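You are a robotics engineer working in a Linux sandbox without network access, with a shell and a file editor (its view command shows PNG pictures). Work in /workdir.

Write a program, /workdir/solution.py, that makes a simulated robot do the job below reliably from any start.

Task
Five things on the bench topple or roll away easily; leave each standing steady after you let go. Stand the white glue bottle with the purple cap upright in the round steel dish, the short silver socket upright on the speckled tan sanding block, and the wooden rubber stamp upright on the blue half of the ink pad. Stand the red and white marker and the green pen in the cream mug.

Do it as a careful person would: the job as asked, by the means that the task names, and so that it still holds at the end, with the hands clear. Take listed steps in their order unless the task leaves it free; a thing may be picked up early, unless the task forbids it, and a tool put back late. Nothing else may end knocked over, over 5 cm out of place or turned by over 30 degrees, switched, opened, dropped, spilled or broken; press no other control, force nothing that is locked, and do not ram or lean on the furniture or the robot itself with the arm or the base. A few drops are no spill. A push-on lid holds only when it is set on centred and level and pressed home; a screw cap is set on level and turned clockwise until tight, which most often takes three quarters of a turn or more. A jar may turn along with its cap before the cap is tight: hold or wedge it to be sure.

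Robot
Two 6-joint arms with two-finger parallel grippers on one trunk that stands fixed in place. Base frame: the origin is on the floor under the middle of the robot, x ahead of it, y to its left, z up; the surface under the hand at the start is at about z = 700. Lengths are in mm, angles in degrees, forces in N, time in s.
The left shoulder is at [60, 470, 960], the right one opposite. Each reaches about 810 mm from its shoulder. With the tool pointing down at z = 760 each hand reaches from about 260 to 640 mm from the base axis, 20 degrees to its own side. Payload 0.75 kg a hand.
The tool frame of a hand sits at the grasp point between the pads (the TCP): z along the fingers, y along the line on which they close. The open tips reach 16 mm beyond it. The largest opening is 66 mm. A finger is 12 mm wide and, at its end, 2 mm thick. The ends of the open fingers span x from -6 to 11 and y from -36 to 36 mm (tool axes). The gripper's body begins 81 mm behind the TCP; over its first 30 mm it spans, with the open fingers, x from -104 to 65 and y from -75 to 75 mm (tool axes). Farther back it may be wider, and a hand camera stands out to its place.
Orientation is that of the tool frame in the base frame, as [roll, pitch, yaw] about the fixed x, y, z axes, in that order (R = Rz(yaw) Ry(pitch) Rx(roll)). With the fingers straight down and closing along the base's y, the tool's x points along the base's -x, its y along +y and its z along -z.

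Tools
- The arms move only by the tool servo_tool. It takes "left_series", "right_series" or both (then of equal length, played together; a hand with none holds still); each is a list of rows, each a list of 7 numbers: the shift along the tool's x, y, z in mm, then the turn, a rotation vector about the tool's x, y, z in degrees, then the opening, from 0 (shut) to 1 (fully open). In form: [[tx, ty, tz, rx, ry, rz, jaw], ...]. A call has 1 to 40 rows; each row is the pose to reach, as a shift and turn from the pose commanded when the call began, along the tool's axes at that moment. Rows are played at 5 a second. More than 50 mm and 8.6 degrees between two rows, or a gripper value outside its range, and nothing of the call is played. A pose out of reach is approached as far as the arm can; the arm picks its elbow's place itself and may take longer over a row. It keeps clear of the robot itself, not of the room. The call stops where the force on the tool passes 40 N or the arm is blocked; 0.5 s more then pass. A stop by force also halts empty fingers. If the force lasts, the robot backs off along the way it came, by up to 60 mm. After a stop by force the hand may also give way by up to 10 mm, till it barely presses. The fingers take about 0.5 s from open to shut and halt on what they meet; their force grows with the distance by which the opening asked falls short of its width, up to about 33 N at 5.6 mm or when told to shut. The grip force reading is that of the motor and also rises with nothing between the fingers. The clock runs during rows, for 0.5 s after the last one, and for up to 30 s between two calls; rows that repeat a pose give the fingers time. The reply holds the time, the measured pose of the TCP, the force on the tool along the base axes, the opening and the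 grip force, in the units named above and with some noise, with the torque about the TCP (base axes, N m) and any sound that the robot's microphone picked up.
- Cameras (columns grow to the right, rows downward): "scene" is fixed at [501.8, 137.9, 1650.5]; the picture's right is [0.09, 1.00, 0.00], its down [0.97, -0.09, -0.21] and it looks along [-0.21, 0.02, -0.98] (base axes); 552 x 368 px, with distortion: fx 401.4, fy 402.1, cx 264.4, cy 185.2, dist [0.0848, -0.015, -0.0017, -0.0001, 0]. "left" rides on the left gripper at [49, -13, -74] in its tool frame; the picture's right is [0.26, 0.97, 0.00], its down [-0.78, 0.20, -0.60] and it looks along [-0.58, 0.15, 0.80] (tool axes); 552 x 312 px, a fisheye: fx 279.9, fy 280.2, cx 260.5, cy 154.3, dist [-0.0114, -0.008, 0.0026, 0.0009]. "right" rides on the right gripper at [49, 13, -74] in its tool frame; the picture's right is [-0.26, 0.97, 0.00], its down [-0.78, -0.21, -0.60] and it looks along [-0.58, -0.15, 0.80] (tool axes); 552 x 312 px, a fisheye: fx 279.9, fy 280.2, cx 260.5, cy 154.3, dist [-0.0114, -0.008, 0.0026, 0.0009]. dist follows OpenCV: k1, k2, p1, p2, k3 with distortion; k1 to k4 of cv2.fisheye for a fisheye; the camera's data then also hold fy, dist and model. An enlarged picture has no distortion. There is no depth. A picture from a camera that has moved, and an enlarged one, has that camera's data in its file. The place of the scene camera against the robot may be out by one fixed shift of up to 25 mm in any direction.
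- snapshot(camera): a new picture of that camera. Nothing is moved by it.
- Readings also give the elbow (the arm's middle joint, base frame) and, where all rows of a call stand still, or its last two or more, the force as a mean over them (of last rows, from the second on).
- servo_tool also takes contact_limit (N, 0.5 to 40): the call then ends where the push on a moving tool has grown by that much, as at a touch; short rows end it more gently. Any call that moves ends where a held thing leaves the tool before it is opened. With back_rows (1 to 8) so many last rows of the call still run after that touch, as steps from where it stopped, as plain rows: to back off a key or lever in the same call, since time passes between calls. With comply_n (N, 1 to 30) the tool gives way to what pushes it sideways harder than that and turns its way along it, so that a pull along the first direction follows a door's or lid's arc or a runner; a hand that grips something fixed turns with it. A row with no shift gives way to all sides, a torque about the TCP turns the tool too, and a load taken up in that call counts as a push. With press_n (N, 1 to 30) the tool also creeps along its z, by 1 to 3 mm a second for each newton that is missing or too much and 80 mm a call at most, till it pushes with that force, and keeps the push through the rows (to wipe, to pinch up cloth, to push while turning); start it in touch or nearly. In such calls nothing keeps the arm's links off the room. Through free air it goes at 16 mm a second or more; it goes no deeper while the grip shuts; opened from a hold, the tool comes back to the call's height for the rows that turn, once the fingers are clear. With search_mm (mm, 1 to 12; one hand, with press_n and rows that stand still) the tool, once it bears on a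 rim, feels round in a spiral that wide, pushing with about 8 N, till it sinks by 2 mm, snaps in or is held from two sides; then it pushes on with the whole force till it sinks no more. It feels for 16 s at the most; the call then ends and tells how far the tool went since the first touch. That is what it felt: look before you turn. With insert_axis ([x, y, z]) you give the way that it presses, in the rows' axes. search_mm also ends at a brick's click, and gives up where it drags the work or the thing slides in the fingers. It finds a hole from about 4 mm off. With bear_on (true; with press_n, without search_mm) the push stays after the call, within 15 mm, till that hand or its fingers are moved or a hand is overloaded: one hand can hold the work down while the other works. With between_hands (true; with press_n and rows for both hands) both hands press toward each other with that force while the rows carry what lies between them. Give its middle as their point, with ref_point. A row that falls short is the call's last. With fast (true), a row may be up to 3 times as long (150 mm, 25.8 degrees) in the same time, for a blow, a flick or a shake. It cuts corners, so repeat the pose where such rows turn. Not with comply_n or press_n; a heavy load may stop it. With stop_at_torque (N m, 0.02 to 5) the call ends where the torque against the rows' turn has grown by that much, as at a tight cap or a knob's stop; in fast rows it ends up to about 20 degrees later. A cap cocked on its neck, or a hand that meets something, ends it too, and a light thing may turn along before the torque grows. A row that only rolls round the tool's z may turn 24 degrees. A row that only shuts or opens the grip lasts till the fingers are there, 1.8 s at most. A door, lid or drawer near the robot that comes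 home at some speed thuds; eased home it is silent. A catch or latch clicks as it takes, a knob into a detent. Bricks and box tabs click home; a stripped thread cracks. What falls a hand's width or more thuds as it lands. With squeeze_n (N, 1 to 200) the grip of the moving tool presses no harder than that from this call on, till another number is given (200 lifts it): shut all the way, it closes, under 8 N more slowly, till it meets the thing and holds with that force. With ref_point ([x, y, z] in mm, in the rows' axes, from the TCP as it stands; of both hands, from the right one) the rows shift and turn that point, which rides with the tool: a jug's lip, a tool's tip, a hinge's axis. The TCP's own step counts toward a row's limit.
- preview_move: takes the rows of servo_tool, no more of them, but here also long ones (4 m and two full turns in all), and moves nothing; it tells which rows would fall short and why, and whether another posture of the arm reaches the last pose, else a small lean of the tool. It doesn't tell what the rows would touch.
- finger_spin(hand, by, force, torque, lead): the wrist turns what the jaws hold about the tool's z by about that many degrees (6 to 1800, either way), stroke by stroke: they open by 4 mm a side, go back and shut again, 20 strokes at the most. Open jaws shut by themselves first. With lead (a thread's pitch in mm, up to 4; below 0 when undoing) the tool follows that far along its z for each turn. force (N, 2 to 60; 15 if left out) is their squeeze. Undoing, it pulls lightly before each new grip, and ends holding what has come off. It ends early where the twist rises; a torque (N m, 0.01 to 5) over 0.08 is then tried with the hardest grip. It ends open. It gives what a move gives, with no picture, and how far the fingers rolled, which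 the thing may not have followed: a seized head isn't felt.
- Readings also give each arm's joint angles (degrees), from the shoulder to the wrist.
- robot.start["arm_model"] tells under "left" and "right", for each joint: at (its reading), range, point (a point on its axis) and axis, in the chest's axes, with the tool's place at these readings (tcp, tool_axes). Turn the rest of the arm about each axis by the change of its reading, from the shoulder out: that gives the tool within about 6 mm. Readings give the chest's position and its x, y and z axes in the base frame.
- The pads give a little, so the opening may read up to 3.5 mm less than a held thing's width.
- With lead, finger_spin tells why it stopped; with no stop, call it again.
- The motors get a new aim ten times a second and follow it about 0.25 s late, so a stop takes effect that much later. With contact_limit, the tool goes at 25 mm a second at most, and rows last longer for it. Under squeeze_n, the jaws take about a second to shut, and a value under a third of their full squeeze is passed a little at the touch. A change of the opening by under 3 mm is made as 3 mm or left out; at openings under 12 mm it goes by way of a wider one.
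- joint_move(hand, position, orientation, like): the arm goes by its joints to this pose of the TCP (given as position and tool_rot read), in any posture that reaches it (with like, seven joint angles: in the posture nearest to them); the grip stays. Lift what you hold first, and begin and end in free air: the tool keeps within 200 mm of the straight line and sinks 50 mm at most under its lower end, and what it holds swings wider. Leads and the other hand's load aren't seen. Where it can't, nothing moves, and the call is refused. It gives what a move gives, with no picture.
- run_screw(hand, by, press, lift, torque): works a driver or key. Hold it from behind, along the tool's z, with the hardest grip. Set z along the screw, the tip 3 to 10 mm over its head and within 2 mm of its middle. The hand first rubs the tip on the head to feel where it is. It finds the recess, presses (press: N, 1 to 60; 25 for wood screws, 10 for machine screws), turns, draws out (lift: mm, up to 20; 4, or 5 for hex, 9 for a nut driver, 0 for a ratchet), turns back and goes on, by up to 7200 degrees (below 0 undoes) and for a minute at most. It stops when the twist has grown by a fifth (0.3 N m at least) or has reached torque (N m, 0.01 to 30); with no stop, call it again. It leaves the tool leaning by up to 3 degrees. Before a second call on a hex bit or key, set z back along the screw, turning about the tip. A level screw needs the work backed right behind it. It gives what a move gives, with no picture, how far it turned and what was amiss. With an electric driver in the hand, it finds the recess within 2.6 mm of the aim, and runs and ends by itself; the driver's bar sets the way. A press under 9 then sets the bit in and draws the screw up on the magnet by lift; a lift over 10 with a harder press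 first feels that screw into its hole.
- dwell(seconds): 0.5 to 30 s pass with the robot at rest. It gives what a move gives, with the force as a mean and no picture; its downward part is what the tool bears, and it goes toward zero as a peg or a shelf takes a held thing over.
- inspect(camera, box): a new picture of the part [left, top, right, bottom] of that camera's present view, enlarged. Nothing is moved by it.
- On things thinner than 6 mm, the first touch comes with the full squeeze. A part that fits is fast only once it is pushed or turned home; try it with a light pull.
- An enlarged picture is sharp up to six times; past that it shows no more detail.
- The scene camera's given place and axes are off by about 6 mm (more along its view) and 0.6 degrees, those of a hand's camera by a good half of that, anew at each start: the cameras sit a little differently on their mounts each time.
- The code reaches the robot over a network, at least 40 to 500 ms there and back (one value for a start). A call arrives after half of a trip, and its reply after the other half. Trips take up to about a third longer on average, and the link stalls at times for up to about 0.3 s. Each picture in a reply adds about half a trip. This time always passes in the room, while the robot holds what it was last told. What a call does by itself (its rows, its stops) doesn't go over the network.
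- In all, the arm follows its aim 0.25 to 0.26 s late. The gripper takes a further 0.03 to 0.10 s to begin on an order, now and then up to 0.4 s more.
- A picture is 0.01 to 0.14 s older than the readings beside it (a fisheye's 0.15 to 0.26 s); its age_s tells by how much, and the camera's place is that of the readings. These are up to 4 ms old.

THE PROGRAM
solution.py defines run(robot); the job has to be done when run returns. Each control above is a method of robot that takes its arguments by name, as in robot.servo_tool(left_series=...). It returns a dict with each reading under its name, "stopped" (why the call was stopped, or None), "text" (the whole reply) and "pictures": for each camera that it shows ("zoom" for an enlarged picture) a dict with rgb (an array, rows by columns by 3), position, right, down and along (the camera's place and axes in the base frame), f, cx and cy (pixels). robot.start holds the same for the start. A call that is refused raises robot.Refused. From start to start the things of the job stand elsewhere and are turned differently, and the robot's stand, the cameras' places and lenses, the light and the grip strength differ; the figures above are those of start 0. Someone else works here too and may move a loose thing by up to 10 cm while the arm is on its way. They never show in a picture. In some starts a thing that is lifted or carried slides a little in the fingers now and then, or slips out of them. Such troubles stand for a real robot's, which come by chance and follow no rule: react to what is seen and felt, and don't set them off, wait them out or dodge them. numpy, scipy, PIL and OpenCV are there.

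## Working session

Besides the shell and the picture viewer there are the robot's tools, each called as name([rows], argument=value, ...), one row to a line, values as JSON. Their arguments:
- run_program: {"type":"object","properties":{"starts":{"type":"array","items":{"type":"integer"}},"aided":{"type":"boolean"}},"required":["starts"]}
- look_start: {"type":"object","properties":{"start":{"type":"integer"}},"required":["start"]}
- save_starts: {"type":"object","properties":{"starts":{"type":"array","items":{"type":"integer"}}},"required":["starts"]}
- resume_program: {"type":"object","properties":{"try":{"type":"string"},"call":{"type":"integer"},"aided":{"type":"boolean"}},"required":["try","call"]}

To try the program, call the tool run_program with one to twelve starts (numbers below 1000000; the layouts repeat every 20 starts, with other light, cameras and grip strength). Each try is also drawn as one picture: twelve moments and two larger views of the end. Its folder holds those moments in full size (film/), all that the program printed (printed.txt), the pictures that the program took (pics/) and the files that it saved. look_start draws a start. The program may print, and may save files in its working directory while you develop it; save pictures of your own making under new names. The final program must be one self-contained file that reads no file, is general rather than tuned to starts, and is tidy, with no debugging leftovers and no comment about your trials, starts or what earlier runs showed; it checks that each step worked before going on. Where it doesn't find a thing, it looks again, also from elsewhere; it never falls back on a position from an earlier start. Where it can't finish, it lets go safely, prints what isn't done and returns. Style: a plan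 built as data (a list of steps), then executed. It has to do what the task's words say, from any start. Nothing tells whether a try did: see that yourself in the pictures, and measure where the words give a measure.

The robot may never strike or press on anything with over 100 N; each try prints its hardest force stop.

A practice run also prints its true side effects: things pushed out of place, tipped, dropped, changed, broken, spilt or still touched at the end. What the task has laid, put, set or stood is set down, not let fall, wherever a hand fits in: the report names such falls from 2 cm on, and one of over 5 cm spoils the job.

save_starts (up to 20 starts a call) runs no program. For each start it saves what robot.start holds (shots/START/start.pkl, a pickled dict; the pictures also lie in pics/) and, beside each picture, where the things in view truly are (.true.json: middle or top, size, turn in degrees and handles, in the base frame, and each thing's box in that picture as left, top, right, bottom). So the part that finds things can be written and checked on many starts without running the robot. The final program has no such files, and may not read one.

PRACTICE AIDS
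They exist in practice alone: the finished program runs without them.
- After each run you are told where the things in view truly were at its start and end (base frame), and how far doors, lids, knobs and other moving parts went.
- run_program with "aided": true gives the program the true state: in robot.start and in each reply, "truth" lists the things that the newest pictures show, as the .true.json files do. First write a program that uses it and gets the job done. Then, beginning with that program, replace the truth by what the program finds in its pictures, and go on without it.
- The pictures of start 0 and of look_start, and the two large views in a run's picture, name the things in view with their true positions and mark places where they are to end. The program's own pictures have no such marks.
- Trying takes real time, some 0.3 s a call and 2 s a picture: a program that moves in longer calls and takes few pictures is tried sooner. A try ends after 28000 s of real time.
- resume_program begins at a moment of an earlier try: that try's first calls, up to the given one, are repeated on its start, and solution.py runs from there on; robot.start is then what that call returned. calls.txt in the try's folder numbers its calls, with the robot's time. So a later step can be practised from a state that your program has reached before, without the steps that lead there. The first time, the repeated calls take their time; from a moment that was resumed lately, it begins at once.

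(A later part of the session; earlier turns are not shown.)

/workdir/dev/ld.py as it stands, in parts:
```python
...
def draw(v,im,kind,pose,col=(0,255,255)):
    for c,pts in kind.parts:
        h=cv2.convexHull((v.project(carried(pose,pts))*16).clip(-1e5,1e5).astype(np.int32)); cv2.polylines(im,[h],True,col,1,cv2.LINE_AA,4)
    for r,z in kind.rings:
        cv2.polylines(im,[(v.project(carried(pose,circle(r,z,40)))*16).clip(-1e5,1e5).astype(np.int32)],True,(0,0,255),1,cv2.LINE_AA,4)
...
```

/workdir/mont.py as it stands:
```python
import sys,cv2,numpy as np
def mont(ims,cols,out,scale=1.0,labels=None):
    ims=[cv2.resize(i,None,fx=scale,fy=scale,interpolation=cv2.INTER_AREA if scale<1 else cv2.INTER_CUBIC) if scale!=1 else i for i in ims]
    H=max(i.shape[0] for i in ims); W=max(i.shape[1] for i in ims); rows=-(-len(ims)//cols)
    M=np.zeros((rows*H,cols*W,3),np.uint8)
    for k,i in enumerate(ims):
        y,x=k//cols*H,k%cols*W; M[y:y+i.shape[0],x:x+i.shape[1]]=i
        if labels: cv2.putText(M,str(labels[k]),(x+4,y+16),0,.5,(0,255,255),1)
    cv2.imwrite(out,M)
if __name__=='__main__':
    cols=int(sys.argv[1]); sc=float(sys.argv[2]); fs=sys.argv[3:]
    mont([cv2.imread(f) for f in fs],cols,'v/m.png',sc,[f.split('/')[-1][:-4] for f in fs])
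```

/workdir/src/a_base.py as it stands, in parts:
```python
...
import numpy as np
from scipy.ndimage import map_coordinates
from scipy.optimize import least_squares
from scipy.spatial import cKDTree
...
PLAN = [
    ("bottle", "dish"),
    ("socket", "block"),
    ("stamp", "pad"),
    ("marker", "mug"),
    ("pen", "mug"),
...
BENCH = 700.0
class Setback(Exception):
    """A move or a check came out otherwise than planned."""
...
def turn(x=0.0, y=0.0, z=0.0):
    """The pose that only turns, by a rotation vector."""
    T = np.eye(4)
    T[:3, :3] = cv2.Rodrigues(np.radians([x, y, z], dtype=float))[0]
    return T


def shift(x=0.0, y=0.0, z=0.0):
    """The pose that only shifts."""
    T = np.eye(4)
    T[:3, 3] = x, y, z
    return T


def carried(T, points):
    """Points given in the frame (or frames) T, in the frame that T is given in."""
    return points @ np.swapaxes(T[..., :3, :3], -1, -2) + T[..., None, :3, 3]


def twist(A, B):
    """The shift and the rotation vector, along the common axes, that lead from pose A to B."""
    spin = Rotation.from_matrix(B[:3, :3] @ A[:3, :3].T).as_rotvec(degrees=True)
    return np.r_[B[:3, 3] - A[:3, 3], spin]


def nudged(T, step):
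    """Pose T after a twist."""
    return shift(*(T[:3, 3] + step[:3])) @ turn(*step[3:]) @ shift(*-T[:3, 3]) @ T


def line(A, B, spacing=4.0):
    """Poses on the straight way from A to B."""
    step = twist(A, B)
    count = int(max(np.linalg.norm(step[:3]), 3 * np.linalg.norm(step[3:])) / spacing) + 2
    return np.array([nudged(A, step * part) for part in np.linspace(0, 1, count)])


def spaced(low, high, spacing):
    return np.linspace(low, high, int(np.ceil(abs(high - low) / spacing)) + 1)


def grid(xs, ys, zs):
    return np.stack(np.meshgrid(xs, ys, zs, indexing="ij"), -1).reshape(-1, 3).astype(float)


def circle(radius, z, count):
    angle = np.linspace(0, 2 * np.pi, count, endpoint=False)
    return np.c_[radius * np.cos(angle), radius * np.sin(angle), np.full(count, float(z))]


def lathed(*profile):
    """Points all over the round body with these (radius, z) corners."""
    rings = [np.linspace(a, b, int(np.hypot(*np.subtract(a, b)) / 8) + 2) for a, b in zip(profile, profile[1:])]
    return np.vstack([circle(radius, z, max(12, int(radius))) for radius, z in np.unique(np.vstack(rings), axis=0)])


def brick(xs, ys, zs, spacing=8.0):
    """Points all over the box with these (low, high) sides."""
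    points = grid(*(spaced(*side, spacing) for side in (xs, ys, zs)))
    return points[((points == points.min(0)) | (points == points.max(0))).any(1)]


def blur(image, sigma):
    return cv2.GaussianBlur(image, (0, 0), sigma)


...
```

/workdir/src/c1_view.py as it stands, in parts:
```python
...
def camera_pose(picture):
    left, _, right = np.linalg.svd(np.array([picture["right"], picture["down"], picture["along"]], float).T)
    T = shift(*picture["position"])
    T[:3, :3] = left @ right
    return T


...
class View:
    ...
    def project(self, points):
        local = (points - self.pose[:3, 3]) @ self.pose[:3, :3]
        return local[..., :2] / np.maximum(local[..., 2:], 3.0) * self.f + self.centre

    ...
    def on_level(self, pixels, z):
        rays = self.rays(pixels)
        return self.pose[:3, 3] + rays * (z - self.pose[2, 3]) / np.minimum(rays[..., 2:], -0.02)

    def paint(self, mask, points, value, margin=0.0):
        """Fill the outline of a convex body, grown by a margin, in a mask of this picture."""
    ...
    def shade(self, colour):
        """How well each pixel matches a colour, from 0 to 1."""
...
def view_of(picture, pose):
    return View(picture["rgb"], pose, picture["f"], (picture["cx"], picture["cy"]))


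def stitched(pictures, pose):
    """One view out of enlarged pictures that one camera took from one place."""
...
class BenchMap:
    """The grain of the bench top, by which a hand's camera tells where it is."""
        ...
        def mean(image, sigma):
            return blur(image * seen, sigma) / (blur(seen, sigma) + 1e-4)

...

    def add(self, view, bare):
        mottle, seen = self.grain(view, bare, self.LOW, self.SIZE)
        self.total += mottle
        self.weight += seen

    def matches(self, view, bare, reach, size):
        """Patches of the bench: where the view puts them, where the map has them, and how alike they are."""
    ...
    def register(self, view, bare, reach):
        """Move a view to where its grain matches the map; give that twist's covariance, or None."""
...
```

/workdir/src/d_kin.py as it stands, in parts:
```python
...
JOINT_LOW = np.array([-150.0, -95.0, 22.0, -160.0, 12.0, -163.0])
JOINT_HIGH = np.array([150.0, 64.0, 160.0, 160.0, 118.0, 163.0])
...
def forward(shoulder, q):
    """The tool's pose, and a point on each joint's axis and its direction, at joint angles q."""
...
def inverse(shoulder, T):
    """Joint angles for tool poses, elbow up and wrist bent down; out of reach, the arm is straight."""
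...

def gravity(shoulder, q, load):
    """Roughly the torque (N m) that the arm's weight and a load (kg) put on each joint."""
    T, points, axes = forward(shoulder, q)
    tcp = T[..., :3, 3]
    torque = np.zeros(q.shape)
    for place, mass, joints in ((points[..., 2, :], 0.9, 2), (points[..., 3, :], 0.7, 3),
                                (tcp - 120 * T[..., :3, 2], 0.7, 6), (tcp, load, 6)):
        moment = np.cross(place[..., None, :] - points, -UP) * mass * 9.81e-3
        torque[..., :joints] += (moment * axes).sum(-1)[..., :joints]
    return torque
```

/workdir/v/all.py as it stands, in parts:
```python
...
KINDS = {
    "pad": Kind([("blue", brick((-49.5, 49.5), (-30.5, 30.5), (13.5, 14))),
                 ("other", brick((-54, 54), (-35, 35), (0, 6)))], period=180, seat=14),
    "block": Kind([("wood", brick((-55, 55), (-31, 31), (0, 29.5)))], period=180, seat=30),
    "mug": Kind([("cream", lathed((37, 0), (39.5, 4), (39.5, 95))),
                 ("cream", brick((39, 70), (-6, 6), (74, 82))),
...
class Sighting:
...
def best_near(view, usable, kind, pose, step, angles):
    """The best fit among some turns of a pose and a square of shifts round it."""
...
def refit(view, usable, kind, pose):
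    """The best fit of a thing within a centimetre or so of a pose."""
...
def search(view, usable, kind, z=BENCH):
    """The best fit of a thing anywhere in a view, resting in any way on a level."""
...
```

```bash
cd /workdir && python3 - <<'E'
s=open('src/c1_view.py').read()
s=s.replace('''        self.total += mottle
        self.weight += seen
''','''        self.total += mottle
        self.weight += seen
        return seen.astype(np.uint8)
''').replace('''    def add(self, view, bare):
''','''    def add(self, view, bare):
        """Take in a view of the scene camera; give the mask of the bare bench in it."""
''')
open('src/c1_view.py','w').write(s)
E
cat > src/e_arm.py <<'E'
# --------------------------------------------------------------------------------------- arm

FULL_GAP = 66.0
DOWN = turn(y=180)
FINGERTIP = np.array([4.0, 0.0, 16.0])
# joint angle minus its command: a sag and a friction, each a constant plus a share of the torque
SAG = np.array([[0, 0.085, -0.355, 0, 0, 0], [0, 0.157, 0.196, 0.3, 0.3, 0]])
FRICTION = np.array([[0.16, 0.486, 0.2, 0.2, 0.27, 0.19], [0, 0.087, 0.07, 0, 0, 0]])
LEAST_STEP = np.array([0.04, 0.04, 0.05, 0.15, 0.15, 0.3])
# what sets the true hand off from its reading: the map's shift and turn, joint offsets, joint flex
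ERROR_SIZE = np.array([15, 15, 6, 0.6, 0.6, 0.6, 0.8, 0.8, 0.8, 2.5, 2.5, 2.5, 0, 0.12, 0.15, 0.5, 0.5, 0])


def finger(gap, side):
    """The corners of a finger in the tool frame."""
    rows = ((16, (-0.8, 8.9), (0, 2.3)), (-14, (-11.4, 14.75), (2.9, 15.7)), (-55, (-26, 28), (6, 27)))
    return np.array([(x, side * (gap / 2 + y), z) for z, xs, ys in rows for x in xs for y in ys])


def hand_balls(gap):
    """Balls (x, y, z, radius) that fill the hand, the fingers first."""
    fingers = [(x, side * (gap / 2 + y), z, radius) for side in (-1, 1) for x, y, z, radius in (
        (4, 2, 11, 5.5), (3, 4, 2, 8), (2, 8, -11, 12), (1, 12, -27, 16), (-10, 15, -48, 17), (12, 15, -48, 17))]
    body = [(0, y, -90, 24) for y in (-54, -27, 0, 27, 54)]
    body += [(0, side * (gap / 2 + 10), -68, 23) for side in (-1, 1)]
    body += [(-9, 0, -118, 38), (-50, 0, -127, 20), (-87, -8, -118, 32), (-87, 8, -118, 32), (48, 0, -88, 23),
             (0, 0, -160, 36), (0, 0, -200, 45)]
    return np.array(fingers + body, float)


class Arm:
    """One arm: where its hand truly is, and how to bring it to a pose in spite of its soft joints."""

    def __init__(self, robot, side):
        self.robot, self.side = robot, side
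        self.sign = 1 if side == "left" else -1
        self.shoulder = np.array([60.0, 470.0 * self.sign, 960.0])
        self.rest = shift(45, 280 * self.sign, 1080) @ turn(z=-95 * self.sign) @ DOWN
        self.error, self.doubt = np.zeros(18), np.diag(ERROR_SIZE ** 2)
        self.heading, self.trim = np.zeros(6), np.zeros((3, 6))
        self.held, self.hold, self.opening = None, None, FULL_GAP
        self.note(robot.start)
        self.commanded = self.reading
        self.mount = np.linalg.inv(self.reading) @ camera_pose(robot.start["pictures"][side])
        self.lens, self.finger_views, self.last_seen = self.mount, [], None

    def note(self, reply):
        self.reading = shift(*reply[f"{self.side}_position"])
        self.reading[:3, :3] = Rotation.from_euler("xyz", reply[f"{self.side}_tool_rot"], degrees=True).as_matrix()
        self.gap = reply[f"{self.side}_finger_gap"]

    @property
    def joints(self):
        return inverse(self.shoulder, self.reading)

    @property
    def pose(self):
        return self.true_pose(self.joints, self.error)

    def torque(self, q):
        return gravity(self.shoulder, q, KINDS[self.held].load if self.held else 0.0)

    @staticmethod
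    def base(error):
        """The robot's base frame in the frame of the map."""
        pivot = shift(400, 0, BENCH)
        return nudged(pivot, error[:6]) @ np.linalg.inv(pivot)

    def true_pose(self, q, error):
        return self.base(error) @ forward(self.shoulder, q + error[6:12] + error[12:] * self.torque(q))[0]

    def joints_for(self, T):
        q = inverse(self.shoulder, np.linalg.inv(self.base(self.error)) @ T) - self.error[6:12]
        return q - self.error[12:] * self.torque(q)

    def balls(self, q, gap):
        """Centres and radii of balls that fill the hand and the forearm at these joint angles."""
        hand = hand_balls(gap)
        points = carried(self.base(self.error), forward(self.shoulder, q)[1])
        share = np.linspace(0, 0.8, 5)[:, None]
        forearm = points[..., 2:3, :] * (1 - share) + points[..., 3:4, :] * share
        centres = np.concatenate([carried(self.true_pose(q, self.error), hand[:, :3]), forearm], -2)
        return centres, np.r_[hand[:, 3], np.full(5, 45.0)]

    def cover(self, view):
        """Close the pixels of the scene camera's view that this arm and its load may hide."""
        centres, radii = self.balls(self.joints, self.gap)
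        margin = 30.0 if self.last_seen is None else 8.0
        for pixel, size in zip(view.project(centres), (radii + margin) * view.f / view.depth(centres)):
            cv2.circle(view.open, pixel.round().astype(int), int(size), 0, -1)
        view.paint(view.open, np.vstack([self.shoulder, centres[-5:]]), 0, 55 + margin)
        self.cover_load(view, self.pose)

    def cover_load(self, view, tool):
        if self.held:
            for _, points in KINDS[self.held].parts:
                view.paint(view.open, carried(tool @ self.hold, points), 0, 5.0)

    # ---- seeing

    def look(self, bench_map):
        """The view of the hand's camera, put in its true place by the bench's grain; None if that fails."""
        picture = self.robot.inspect(camera=self.side, box=[80, 0, 440, 240])["pictures"]["zoom"]
        self.reading = camera_pose(picture) @ np.linalg.inv(self.mount)
        if not self.held and len(self.finger_views) < 3:
            self.finger_views.append((picture, self.gap))
            self.place_lens()
        q, tool = self.joints, self.pose
        if self.last_seen is not None:
            travel = np.abs(q - self.last_seen).sum()
            self.doubt += np.diag(np.r_[[0.4] * 3, [0] * 3, [0.02] * 3, [0.05] * 3, [0] * 6] ** 2 * (0.5 + travel / 8))
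        view = view_of(picture, tool @ self.lens)
        for side in (-1, 1):
            view.paint(view.open, carried(tool, finger(self.gap, side)), 0, 2.0)
        self.cover_load(view, tool)
        guess = view.pose
        for reach in (70,) if self.last_seen is None else (25, 60):
            noise = bench_map.register(view, view.open, reach)
            if noise is not None and self.believe(q, guess, view.pose, noise):
                view.pose = self.pose @ self.lens
                return view
            view.pose = guess
        return None

    def believe(self, q, guess, seen, noise):
        """Take in where the camera was seen to be, unless that is too far from the guess."""
        slope = np.array([twist(guess, self.true_pose(q, self.error + step) @ self.lens)
                          for step in 0.01 * np.eye(18)]).T / 0.01
        surprise = twist(guess, seen)
        spread = slope @ self.doubt @ slope.T + noise + np.diag([0.3] * 3 + [0.05] * 3) ** 2
        if surprise @ np.linalg.solve(spread, surprise) > 150:
            return False
        gain = self.doubt @ slope.T @ np.linalg.inv(spread)
        self.error = self.error + gain @ surprise
        self.doubt = self.doubt - gain @ slope @ self.doubt
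        self.last_seen = q
        return True

    def place_lens(self):
        """Find how the camera sits on its mount from the outlines of the dark fingertips."""
        outlines = []
        for picture, gap in self.finger_views:
            points, outward = [], []
            for side in (-1, 1):
                corners = finger(gap, side)
                for a, b, count in ((7, 3, 8), (2, 0, 5), (0, 4, 8)):
                    points.append(np.linspace(corners[a], corners[b], count + 2)[1:-1])
                    x, y = np.diff(view_of(picture, self.mount).project(corners[[a, b]]), axis=0)[0]
                    outward += [side * np.array([-y, x]) / np.hypot(x, y)] * count
            level = blur(np.log(picture["rgb"].max(2) + np.float32(30)), 0.8)
            outlines.append((view_of(picture, self.mount), level, np.vstack(points), np.array(outward)))
        best = np.zeros(3)
        for step, count, across in ((1.0, 10, 4.0), (0.4, 4, 2.5), (0.15, 4, 1.5)):
            shifts = best + grid(*[step * np.arange(-count, count + 1)] * 3)
            score = -1e-4 * (shifts ** 2).sum(1)
            for view, level, points, outward in outlines:
                pixels = view.project(points - shifts[:, None])
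                outside, inside = (cv2.remap(level, np.float32(pixels + way * across * outward), None,
                                             cv2.INTER_LINEAR) for way in (1, -1))
                score += np.tanh((outside - inside) / 0.5).mean(1)
            best = shifts[score.argmax()]
        self.lens = shift(*best) @ self.mount

    # ---- moving

    def command_for(self, q):
        """The pose to command so that the joints, going their present ways, stop at q."""
        torque = self.torque(q)
        lag = (SAG[0] + SAG[1] * torque - self.heading * (FRICTION[0] + FRICTION[1] * np.abs(torque))
               + self.trim[self.heading.astype(int), range(6)])
        return forward(self.shoulder, q - lag)[0]

    def play(self, commands, openings):
        """Send tool poses and finger gaps as rows; a stop or a lost load is a setback."""
        for first in range(0, len(commands), 24):
            moves = np.linalg.inv(self.commanded) @ np.array(commands[first:first + 24])
            rows = np.c_[moves[:, :3, 3], Rotation.from_matrix(moves[:, :3, :3]).as_rotvec(degrees=True),
                         np.clip(openings[first:first + 24], 0, FULL_GAP) / FULL_GAP]
            reply = self.robot.servo_tool(**{f"{self.side}_series": rows.tolist()})
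            self.note(reply)
            self.commanded = self.commanded @ moves[-1]
            trouble = reply["stopped"] or next((key for key in reply if "out of reach" in key), None)
            if trouble:
                self.commanded = self.command_for(self.joints)
            if self.held and self.gap < 0.5 * KINDS[self.held].width:
                trouble, self.held = f"the {self.held} slipped out of the fingers", None
            if trouble:
                raise Setback(trouble)

    def follow(self, path, pace, free=True):
        """Go along joint angles, by at most pace mm a row. A move through free air teaches the friction."""
        q = self.joints
        path = np.vstack([q, path])
        steps = np.maximum(np.linalg.norm(np.diff(forward(self.shoulder, path)[0][:, :3, 3], axis=0), axis=1),
                           np.abs(np.diff(path, axis=0)).sum(1) * 3.5)
        gone = np.r_[0, np.cumsum(steps)]
        phase = np.linspace(0, 1, int(1.6 * gone[-1] / pace) + 3)[1:]
        marks = gone[-1] * (phase - 0.6 * np.sin(2 * np.pi * phase) / (2 * np.pi))
        commands = [self.commanded]
        for aim in np.array([np.interp(marks, gone, angles) for angles in path.T]).T:
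            moves = np.abs(aim - q) > LEAST_STEP
            self.heading, q = np.where(moves, np.sign(aim - q), self.heading), np.where(moves, aim, q)
            commands += list(line(commands[-1], self.command_for(aim), 45.0, 8.0)[1:])
        commands = commands[1:] + commands[-1:] * 2
        self.play(commands, [self.opening] * len(commands))
        if free:
            miss = np.clip(self.joints - path[-1], -0.8, 0.8)
            self.trim += 0.4 * miss
            self.trim[self.heading.astype(int), range(6)] += 0.5 * miss
            self.trim = self.trim.clip(-1.5, 1.5)

    def glide(self, T, pace=12.0, free=True):
        """Go straight to a pose."""
        path = self.joints_for(line(self.pose, T))
        if joint_room(path).min() < -5:
            raise Setback("a pose is out of the arm's reach")
        self.follow(path[1:], pace, free)

    def settle(self, T, tolerance):
        """Go straight to a pose, and make good what the joints' friction leaves over."""
        for _ in range(4):
            self.glide(T)
            miss = np.linalg.norm(twist(self.pose, T)[:3])
            if miss > 12:
                raise Setback("something is in the hand's way")
            if miss < tolerance:
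                return

    def touch_down(self, T):
        """Lower the hand past the pose where it should meet a surface, till it does; then ease off."""
        for depth in (2.5, 5.0, 7.5, 10.0):
            self.glide(shift(z=-depth) @ T, pace=5.0, free=False)
            height = self.pose[2, 3] - T[2, 3]
            if height + depth > 2.2:
                self.heading = np.zeros(6)
                self.play([self.command_for(self.joints)] * 2, [self.opening] * 2)
                return height
        raise Setback("no surface where one was expected")

    def set_fingers(self, opening, pace):
        """Bring the fingers to a gap, by pace mm a row; at 0 they squeeze what they meet."""
        openings = list(spaced(self.gap, opening, pace)[1:]) + [opening] * 3
        self.opening = opening
        self.play([self.commanded] * len(openings), openings)

    def go_to_rest(self):
        """Go to the resting pose by the robot's own joint move, which also renews the commanded pose."""
        angles = Rotation.from_matrix(self.rest[:3, :3]).as_euler("xyz", degrees=True)
        self.note(self.robot.joint_move(hand=self.side, position=self.rest[:3, 3].tolist(),
                                        orientation=angles.tolist()))
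        self.commanded, self.heading = self.rest, np.zeros(6)


E
python3 - <<'E'
s=open('/workdir/src/a_base.py').read()
s=s.replace('''def line(A, B, spacing=4.0):''','''def line(A, B, spacing=5.0, angle=2.0):''').replace("int(max(np.linalg.norm(step[:3]), 3 * np.linalg.norm(step[3:])) / spacing) + 2","int(max(np.linalg.norm(step[:3]) / spacing, np.linalg.norm(step[3:]) / angle)) + 2")
s=s.replace("from scipy.ndimage import map_coordinates\n","")
open('/workdir/src/a_base.py','w').write(s)
s=open('/workdir/src/d_kin.py').read()
s=s.replace('''def gravity(''','''def joint_room(q):
    """How far the joint nearest to a limit is from it."""
    return np.minimum(q - JOINT_LOW, JOINT_HIGH - q).min(-1)


def gravity(''').rstrip('\n')+'\n\n\n'
open('/workdir/src/d_kin.py','w').write(s)
E
cat > src/f_bench.py <<'E'
# ------------------------------------------------------------------------------------- bench

PLATFORM = brick((0, 182), (-625, 625), (790, 835), 14.0)
SURE, FAINT = 0.5, 0.25     # the scores of a fit that proves a thing, and that speaks against it
MUG_INSIDE = 36.0


def middle_of(name, pose):
    return carried(pose, np.array([[0, 0, KINDS[name].cloud[:, 2].max() / 2]]))[0]


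class Bench:
    """What is known of the bench: its grain, where the things are, and what else is in the way."""

    def __init__(self, robot, arms):
        self.robot, self.arms = robot, arms
        self.eye = camera_pose(robot.start["pictures"]["scene"])
        self.map = BenchMap()
        self.poses, self.false_alarms = {}, {}
        self.clutter, self.room = np.zeros((0, 3)), np.zeros(BenchMap.SIZE)
        self.scaled = False

    def scene_view(self, about=None):
        """An enlarged view from the scene camera of all the bench, or of the part about a point."""
        plain = view_of(self.robot.start["pictures"]["scene"], self.eye)
        size = np.array(plain.rgb.shape[1::-1])
        tile = (size * 0.36).astype(int)
        if about is None:
            corners = grid((0, 0.5, 1), (0, 0.5, 1), [0])[:, :2] * (size - tile)
            corners = [c for c in corners
                       if plain.on_level(c + grid((0, 1), (0, 1), [0])[:, :2] * tile, BENCH)[:, 0].max() > 200]
        else:
            corners = [np.clip(plain.project(about) - tile / 2, 0, size - tile)]
        pictures = [self.robot.inspect(camera="scene", box=np.r_[c, c + tile].astype(int).tolist())["pictures"]["zoom"]
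                    for c in corners]
        view = stitched(pictures, self.eye)
        view.paint(view.open, PLATFORM - (20, 0, 0), 0)
        for arm in self.arms:
            arm.cover(view)
        return view

    def survey(self):
        """With the arms at rest, find every thing anew, and map the bench round them."""
        view = self.scene_view()
        for name in KINDS:
            self.locate(view, name)
        if not self.scaled:
            self.scale(view)
        bare = view.open.copy()
        for name, pose in self.poses.items():
            for _, points in KINDS[name].parts:
                view.paint(bare, carried(pose, points), 0, 6.0)
        self.take_stock(view, bare, self.map.add(view, bare))

    def scale(self, view):
        """Raise or lower the scene camera till the dish and the ink pad come out at their sizes."""
        def moved(pose, lift):
            return shift(*(pose[:2, 3] - self.eye[:2, 3]) * lift / (self.eye[2, 3] - BENCH)) @ pose

        lifts, scores = np.arange(-42.0, 43, 6), []
        for lift in lifts:
            view.pose = shift(z=lift) @ self.eye
            scores.append(sum(refit(view, view.open, KINDS[name], moved(self.poses[name], lift)).score
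                              for name in ("dish", "pad") if name in self.poses))
        lift = np.average(lifts, weights=np.exp((np.array(scores) - np.max(scores)) / 0.03))
        self.poses = {name: moved(pose, lift) for name, pose in self.poses.items()}
        self.eye = view.pose = shift(z=lift) @ self.eye
        self.scaled = True
        for name in KINDS:
            self.locate(view, name)

    def take_stock(self, view, bare, seen):
        """Note the free room on the bench top, and take whatever else is on it for an obstacle."""
        def parts_of(mask, least):
            count, labels, stats, _ = cv2.connectedComponentsWithStats(
                cv2.morphologyEx(mask, cv2.MORPH_OPEN, np.ones((least, least))))
            return [labels == k for k in sorted(range(1, count), key=lambda k: -stats[k, cv2.CC_STAT_AREA])[:6]]

        def from_above(image):
            return view.from_above(image, BenchMap.LOW, BenchMap.SIZE, BENCH)

        free = parts_of(seen, 7)[0].astype(np.uint8)
        top = cv2.fillConvexPoly(np.zeros_like(free), cv2.convexHull(cv2.findNonZero(free)), 1)
        self.room = cv2.distanceTransform(free, cv2.DIST_L2, 5)
        stuff = top & from_above(bare) & (1 - cv2.dilate(free, np.ones((11, 11))))
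        thick = cv2.distanceTransform(stuff, cv2.DIST_L2, 5)[::6, ::6]
        spots = np.argwhere(thick > 3)
        clutter = [np.c_[BenchMap.LOW + 6 * spots, BENCH + np.minimum(4 * thick[tuple(spots.T)], 35)]]
        for part in parts_of(stuff & (from_above(view.shade("white")) > 0.5), 15):
            offsets = BenchMap.LOW + np.argwhere(part) - self.eye[:2, 3]
            nearest = offsets[np.linalg.norm(offsets, axis=1).argmin()]
            foot = self.eye[:2, 3] + nearest * (1 + 20 / max(np.linalg.norm(nearest), 1))
            if len(offsets) > 2000 and np.linalg.norm(foot - self.poses.get("pad", DOWN)[:2, 3]) > 140:
                clutter.append(lathed((58, 0), (58, 275), (1, 275)) + (*foot, BENCH))
        self.clutter = np.vstack(clutter)

    def usable(self, view, name):
        """The pixels of a view where neither the robot nor another thing may hide this thing."""
        mask = view.open.copy()
        for other, pose in self.poses.items():
            if other not in (name, "dish", "pad", dict(PLAN).get(name)):
                for _, points in KINDS[other].parts:
                    view.paint(mask, carried(pose, points), 0, 1.5)
        if dict(PLAN).get(name) == "mug" and "mug" in self.poses:
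            wall = np.zeros_like(mask)
            view.paint(wall, carried(self.poses["mug"], KINDS["mug"].parts[0][1]), 1)
            view.paint(wall, carried(self.poses["mug"], circle(MUG_INSIDE, 95, 24)), 0)
            mask &= 1 - wall
        return mask

    def spot(self, view, usable, name):
        """The best fit of a thing anywhere in a view: on the bench, on another thing or in the mug."""
        kind = KINDS[name]
        fits = [search(view, usable, kind)]
        for support in ("dish", "block", "pad") if kind.grips else ():
            if support in self.poses:
                key = carried(fits[0].pose, kind.parts[0][1]).mean(0)
                raised = shift(*view.on_level(view.project(key), key[2] + KINDS[support].seat) - key) @ fits[0].pose
                outline = cv2.convexHull(np.float32(carried(self.poses[support], KINDS[support].cloud)[:, :2]))
                if cv2.pointPolygonTest(outline, middle_of(name, raised)[:2], False) > 0:
                    fits = [refit(view, usable, kind, raised)]
                    break
        if not kind.stands and "mug" in self.poses:
            rough = [best_near(view, usable, kind, leaning(name, self.poses["mug"], angle, flip), 3.0, [0])
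                     for angle in range(0, 360, 20) for flip in (False, True)]
            fits.append(refit(view, usable, kind, max(rough, key=lambda fit: fit.score).pose))
        return max(fits, key=lambda fit: fit.score)

    def locate(self, view, name):
        """Renew a thing's pose from a view. One that isn't where it was, and isn't found, is forgotten."""
        usable = self.usable(view, name)
        near = Sighting(np.eye(4), 0.0, 1.0)
        if name in self.poses:
            near = refit(view, usable, KINDS[name], self.poses[name])
            if near.score > 0.62 and np.linalg.norm(twist(self.poses[name], near.pose)[:3]) < 8:
                self.poses[name] = near.pose
                return
        far = self.spot(view, usable, name)
        if far.score > max(near.score + 0.03, 0.35 if abs(far.pose[2, 2] ** 2 - 0.6) < 0.3 else SURE):
            self.poses[name] = far.pose
        elif near.score > FAINT + 0.1:
            self.poses[name] = near.pose
        elif near.shown > 0.4:
            self.poses.pop(name, None)

    def verdict(self, view, name):
        """Whether a view shows a thing where it is believed to be; None if it can't tell."""
        kind, pose = KINDS[name], self.poses[name]
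        points = carried(pose, kind.parts[0][1])
        slant = (view.pose[2, 3] - points[:, 2].mean()) / np.linalg.norm(points.mean(0) - view.pose[:3, 3])
        if view.depth(points).min() < 30 or slant < (0.45 if kind.rings else 0.15):
            return None
        fit = refit(view, self.usable(view, name), kind, pose)
        if fit.shown < 0.35:
            return None
        if fit.score < FAINT * min(1, 2 * fit.shown):
            return False
        if fit.score < SURE:
            return None
        if np.linalg.norm(middle_of(name, fit.pose) - middle_of(name, pose)) > (9 if fit.shown > 0.7 else 14):
            return False
        if fit.shown > 0.8 and fit.score > 0.65 and view.depth(points).mean() < 300:
            self.poses[name] = fit.pose
        return True

    def glance(self, arm, name):
        """Look from a hand, and from above if need be; tell whether a thing is still in its place."""
        view = arm.look(self.map)
        here = view and self.verdict(view, name)
        if here:
            return True
        middle = middle_of(name, self.poses[name])
        above = self.scene_view(middle)
        from_above = self.verdict(above, name)
        if from_above or np.linalg.norm(self.false_alarms.get(name, 0) - middle) < 5:
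            return True
        gone = here is False or from_above is False
        for each in filter(None, (above, view)):
            fit = self.spot(each, self.usable(each, name), name)
            away = np.linalg.norm(middle_of(name, fit.pose) - middle)
            if fit.score > (SURE if gone else 0.65) and away < 140:
                self.poses[name] = fit.pose
                return away < 9
        if gone:
            self.false_alarms[name] = middle
            del self.poses[name]
        return not gone

    def obstacles(self, arm, without=()):
        """A tree of points on all that an arm has to keep off, but for some things."""
        parked = brick((0, 125), np.array([150, 420]) * -arm.sign, (1055, 1300), 25.0)
        clouds = [carried(pose, KINDS[name].cloud) for name, pose in self.poses.items() if name not in without]
        robot = carried(arm.base(arm.error), np.vstack([PLATFORM, parked]))
        return cKDTree(np.vstack(clouds + [robot, self.clutter]))

    def is_done(self, name, where):
        """Whether a thing was last seen standing wholly on its place."""
        if name not in self.poses or where not in self.poses:
            return False
        pose = np.linalg.inv(self.poses[where]) @ self.poses[name]
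        if where == "mug":
            return abs(pose[2, 2]) > 0.5 and np.linalg.norm(middle_of(name, pose)[:2]) < MUG_INSIDE
        cloud = KINDS[name].cloud
        foot = np.abs(carried(pose, cloud[cloud[:, 2] < 1])[:, :2])
        inside = {"dish": np.hypot(*foot.T) < 62, "block": foot < (55, 31), "pad": foot < (50, 31)}[where].all()
        return inside and pose[2, 2] > 0.99 and abs(pose[2, 3] - KINDS[where].seat) < 7


def leaning(name, mug, angle, flip):
    """The pose of a pen that leans across the mug, toward a direction, on one end or the other."""
    radius, length = KINDS[name].width / 2, KINDS[name].cloud[:, 2].max()
    foot = shift(*mug[:3, 3]) @ turn(z=angle) @ shift(radius + 1 - MUG_INSIDE, 0, KINDS["mug"].seat + radius / 2)
    return foot @ turn(y=34) @ (shift(z=length) @ turn(x=180) if flip else np.eye(4))


E
cat > t18.py <<'E'
exec(open('dev/ld.py').read())
D=pickle.load(open('v/true.pkl','rb'))
ims=[]
for s,(P,sp,T,H) in D.items():
    L=pickle.load(open(f'runs/005_start{s}/log.pkl','rb'))
    class R: start=L[0][2]
    arms=[Arm(R,h) for h in ('left','right')]
    for a in arms: a.note(L[2][2])
    B=Bench(R,arms)
    def sv(about=None):
        view=stitched(P,B.eye); view.paint(view.open,PLATFORM-(20,0,0),0)
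        for a in arms: a.cover(view)
        B.last=view; return view
    B.scene_view=sv; z0=B.eye[2,3]; t=time.time(); B.survey()
    print(s,'lift',round(B.eye[2,3]-z0,1),'true',round(sp[2,3]-z0,1),len(B.poses),round(time.time()-t,1))
    V=B.last; im=V.rgb[:,:,::-1].copy(); im[V.open==0]//=2
    for n,p in B.poses.items(): draw(V,im,KINDS[n],p)
    for u in V.project(B.clutter)[::2]: cv2.circle(im,u.astype(int),2,(255,0,255),-1)
    ims.append(im)
    for n,p,pose,h,rp,tr in H:
        a=arms[h=='right']
        class RR:
            @staticmethod
            def inspect(**k): return {'pictures':{'zoom':p}}
        a.robot=RR; a.gap=66; t=time.time(); e0=a.error.copy(); q=inverse(a.shoulder,camera_pose(p)@np.linalg.inv(a.mount)); v=a.look(B.map)
        print('   ',h[0],n,v is not None,'lens',(a.lens-a.mount)[:3,3].round(1),'inn',twist(a.true_pose(q,e0),a.pose).round(1),B.verdict(v,n) if v else '',round(time.time()-t,1)) if s in (1,7,13) or v is None else 0
mont(ims,3,'v/m.png',.38)
E
python3 t18.py
```

```text
1 lift 22.0 true 21.3 9 8.8
    l socket True lens [2.9 0.6 0.8] inn [-12.8  15.8  -1.9   1.2  -1.4  -3. ] True 0.3
    l stamp True lens [3.  0.6 0.7] inn [ 2.5 -1.8  0.8  0.1 -0.1 -0.1] True 0.5
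    l marker True lens [2.9 0.6 0.8] inn [-0.1  0.1 -0.1  0.  -0.1  0.1] True 0.7
    l pen True lens [2.9 0.6 0.8] inn [-0.1  1.3  1.   0.1 -0.   0.1] True 0.4
    l mug True lens [2.9 0.6 0.8] inn [-0.3 -1.  -0.1 -0.1 -0.1 -0.1] True 0.4
    l block True lens [2.9 0.6 0.8] inn [-0.4 -0.3 -0.  -0.   0.   0.1] True 0.4
    r bottle True lens [-3.6 -0.8  7.8] inn [-20.9  25.4  -0.6   2.7  -1.   -3.1] True 0.5
4 lift -2.8 true -0.2 9 8.5
7 lift 5.3 true 5.8 9 8.6
    l stamp True lens [ 2.6 -0.8  3. ] inn [10.6 -8.3 -4.2  0.8  1.6  0.1] True 0.5
    r bottle True lens [-1.1  2.2 -3.5] inn [ 10.8 -11.8   2.3  -0.5   1.3   1.2] True 0.5
    r socket True lens [-1.1  2.2 -3.5] inn [-1.   0.1 -1.4  0.1 -0.   0.2] True 0.5
    r marker True lens [-1.1  2.2 -3.5] inn [ 0.2  0.2 -0.5  0.   0.2 -0. ] True 0.7
    r pen True lens [-1.1  2.2 -3.5] inn [ 0.5  0.8  1.  -0.  -0.2  0. ] True 0.4
    r mug True lens [-1.1  2.2 -3.5] inn [-0.3 -0.3 -0.4 -0.   0.1  0. ] True 0.4
    r block True lens [-1.1  2.2 -3.5] inn [ 0.3 -0.8  2.   0.  -0.  -0.2] True 0.4
10 lift 5.4 true 7.6 9 8.9
13 lift 15.5 true 19.4 9 9.3
    l socket True lens [ 0.6 -2.6 -1.5] inn [ 4.1 15.2  4.5 -4.   4.9  5.1] True 0.3
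    l stamp True lens [ 0.6 -2.6 -1.5] inn [ 0.2  1.4  0.2 -0.1 -0.2  0. ] True 0.5
    l marker True lens [ 0.6 -2.6 -1.5] inn [-2.2 -0.6 -2.9  0.4 -0.  -0. ] True 0.7
    l mug True lens [ 0.6 -2.6 -1.5] inn [ 0.1 -0.1 -0.5 -0.1 -0.1  0.1] False 0.4
    r bottle True lens [-0.8  2.6 -0.7] inn [-0.3 15.2 -2.4 -2.6 -2.3  2.1] True 0.5
17 lift 14.6 true 10.9 9 8.6
```

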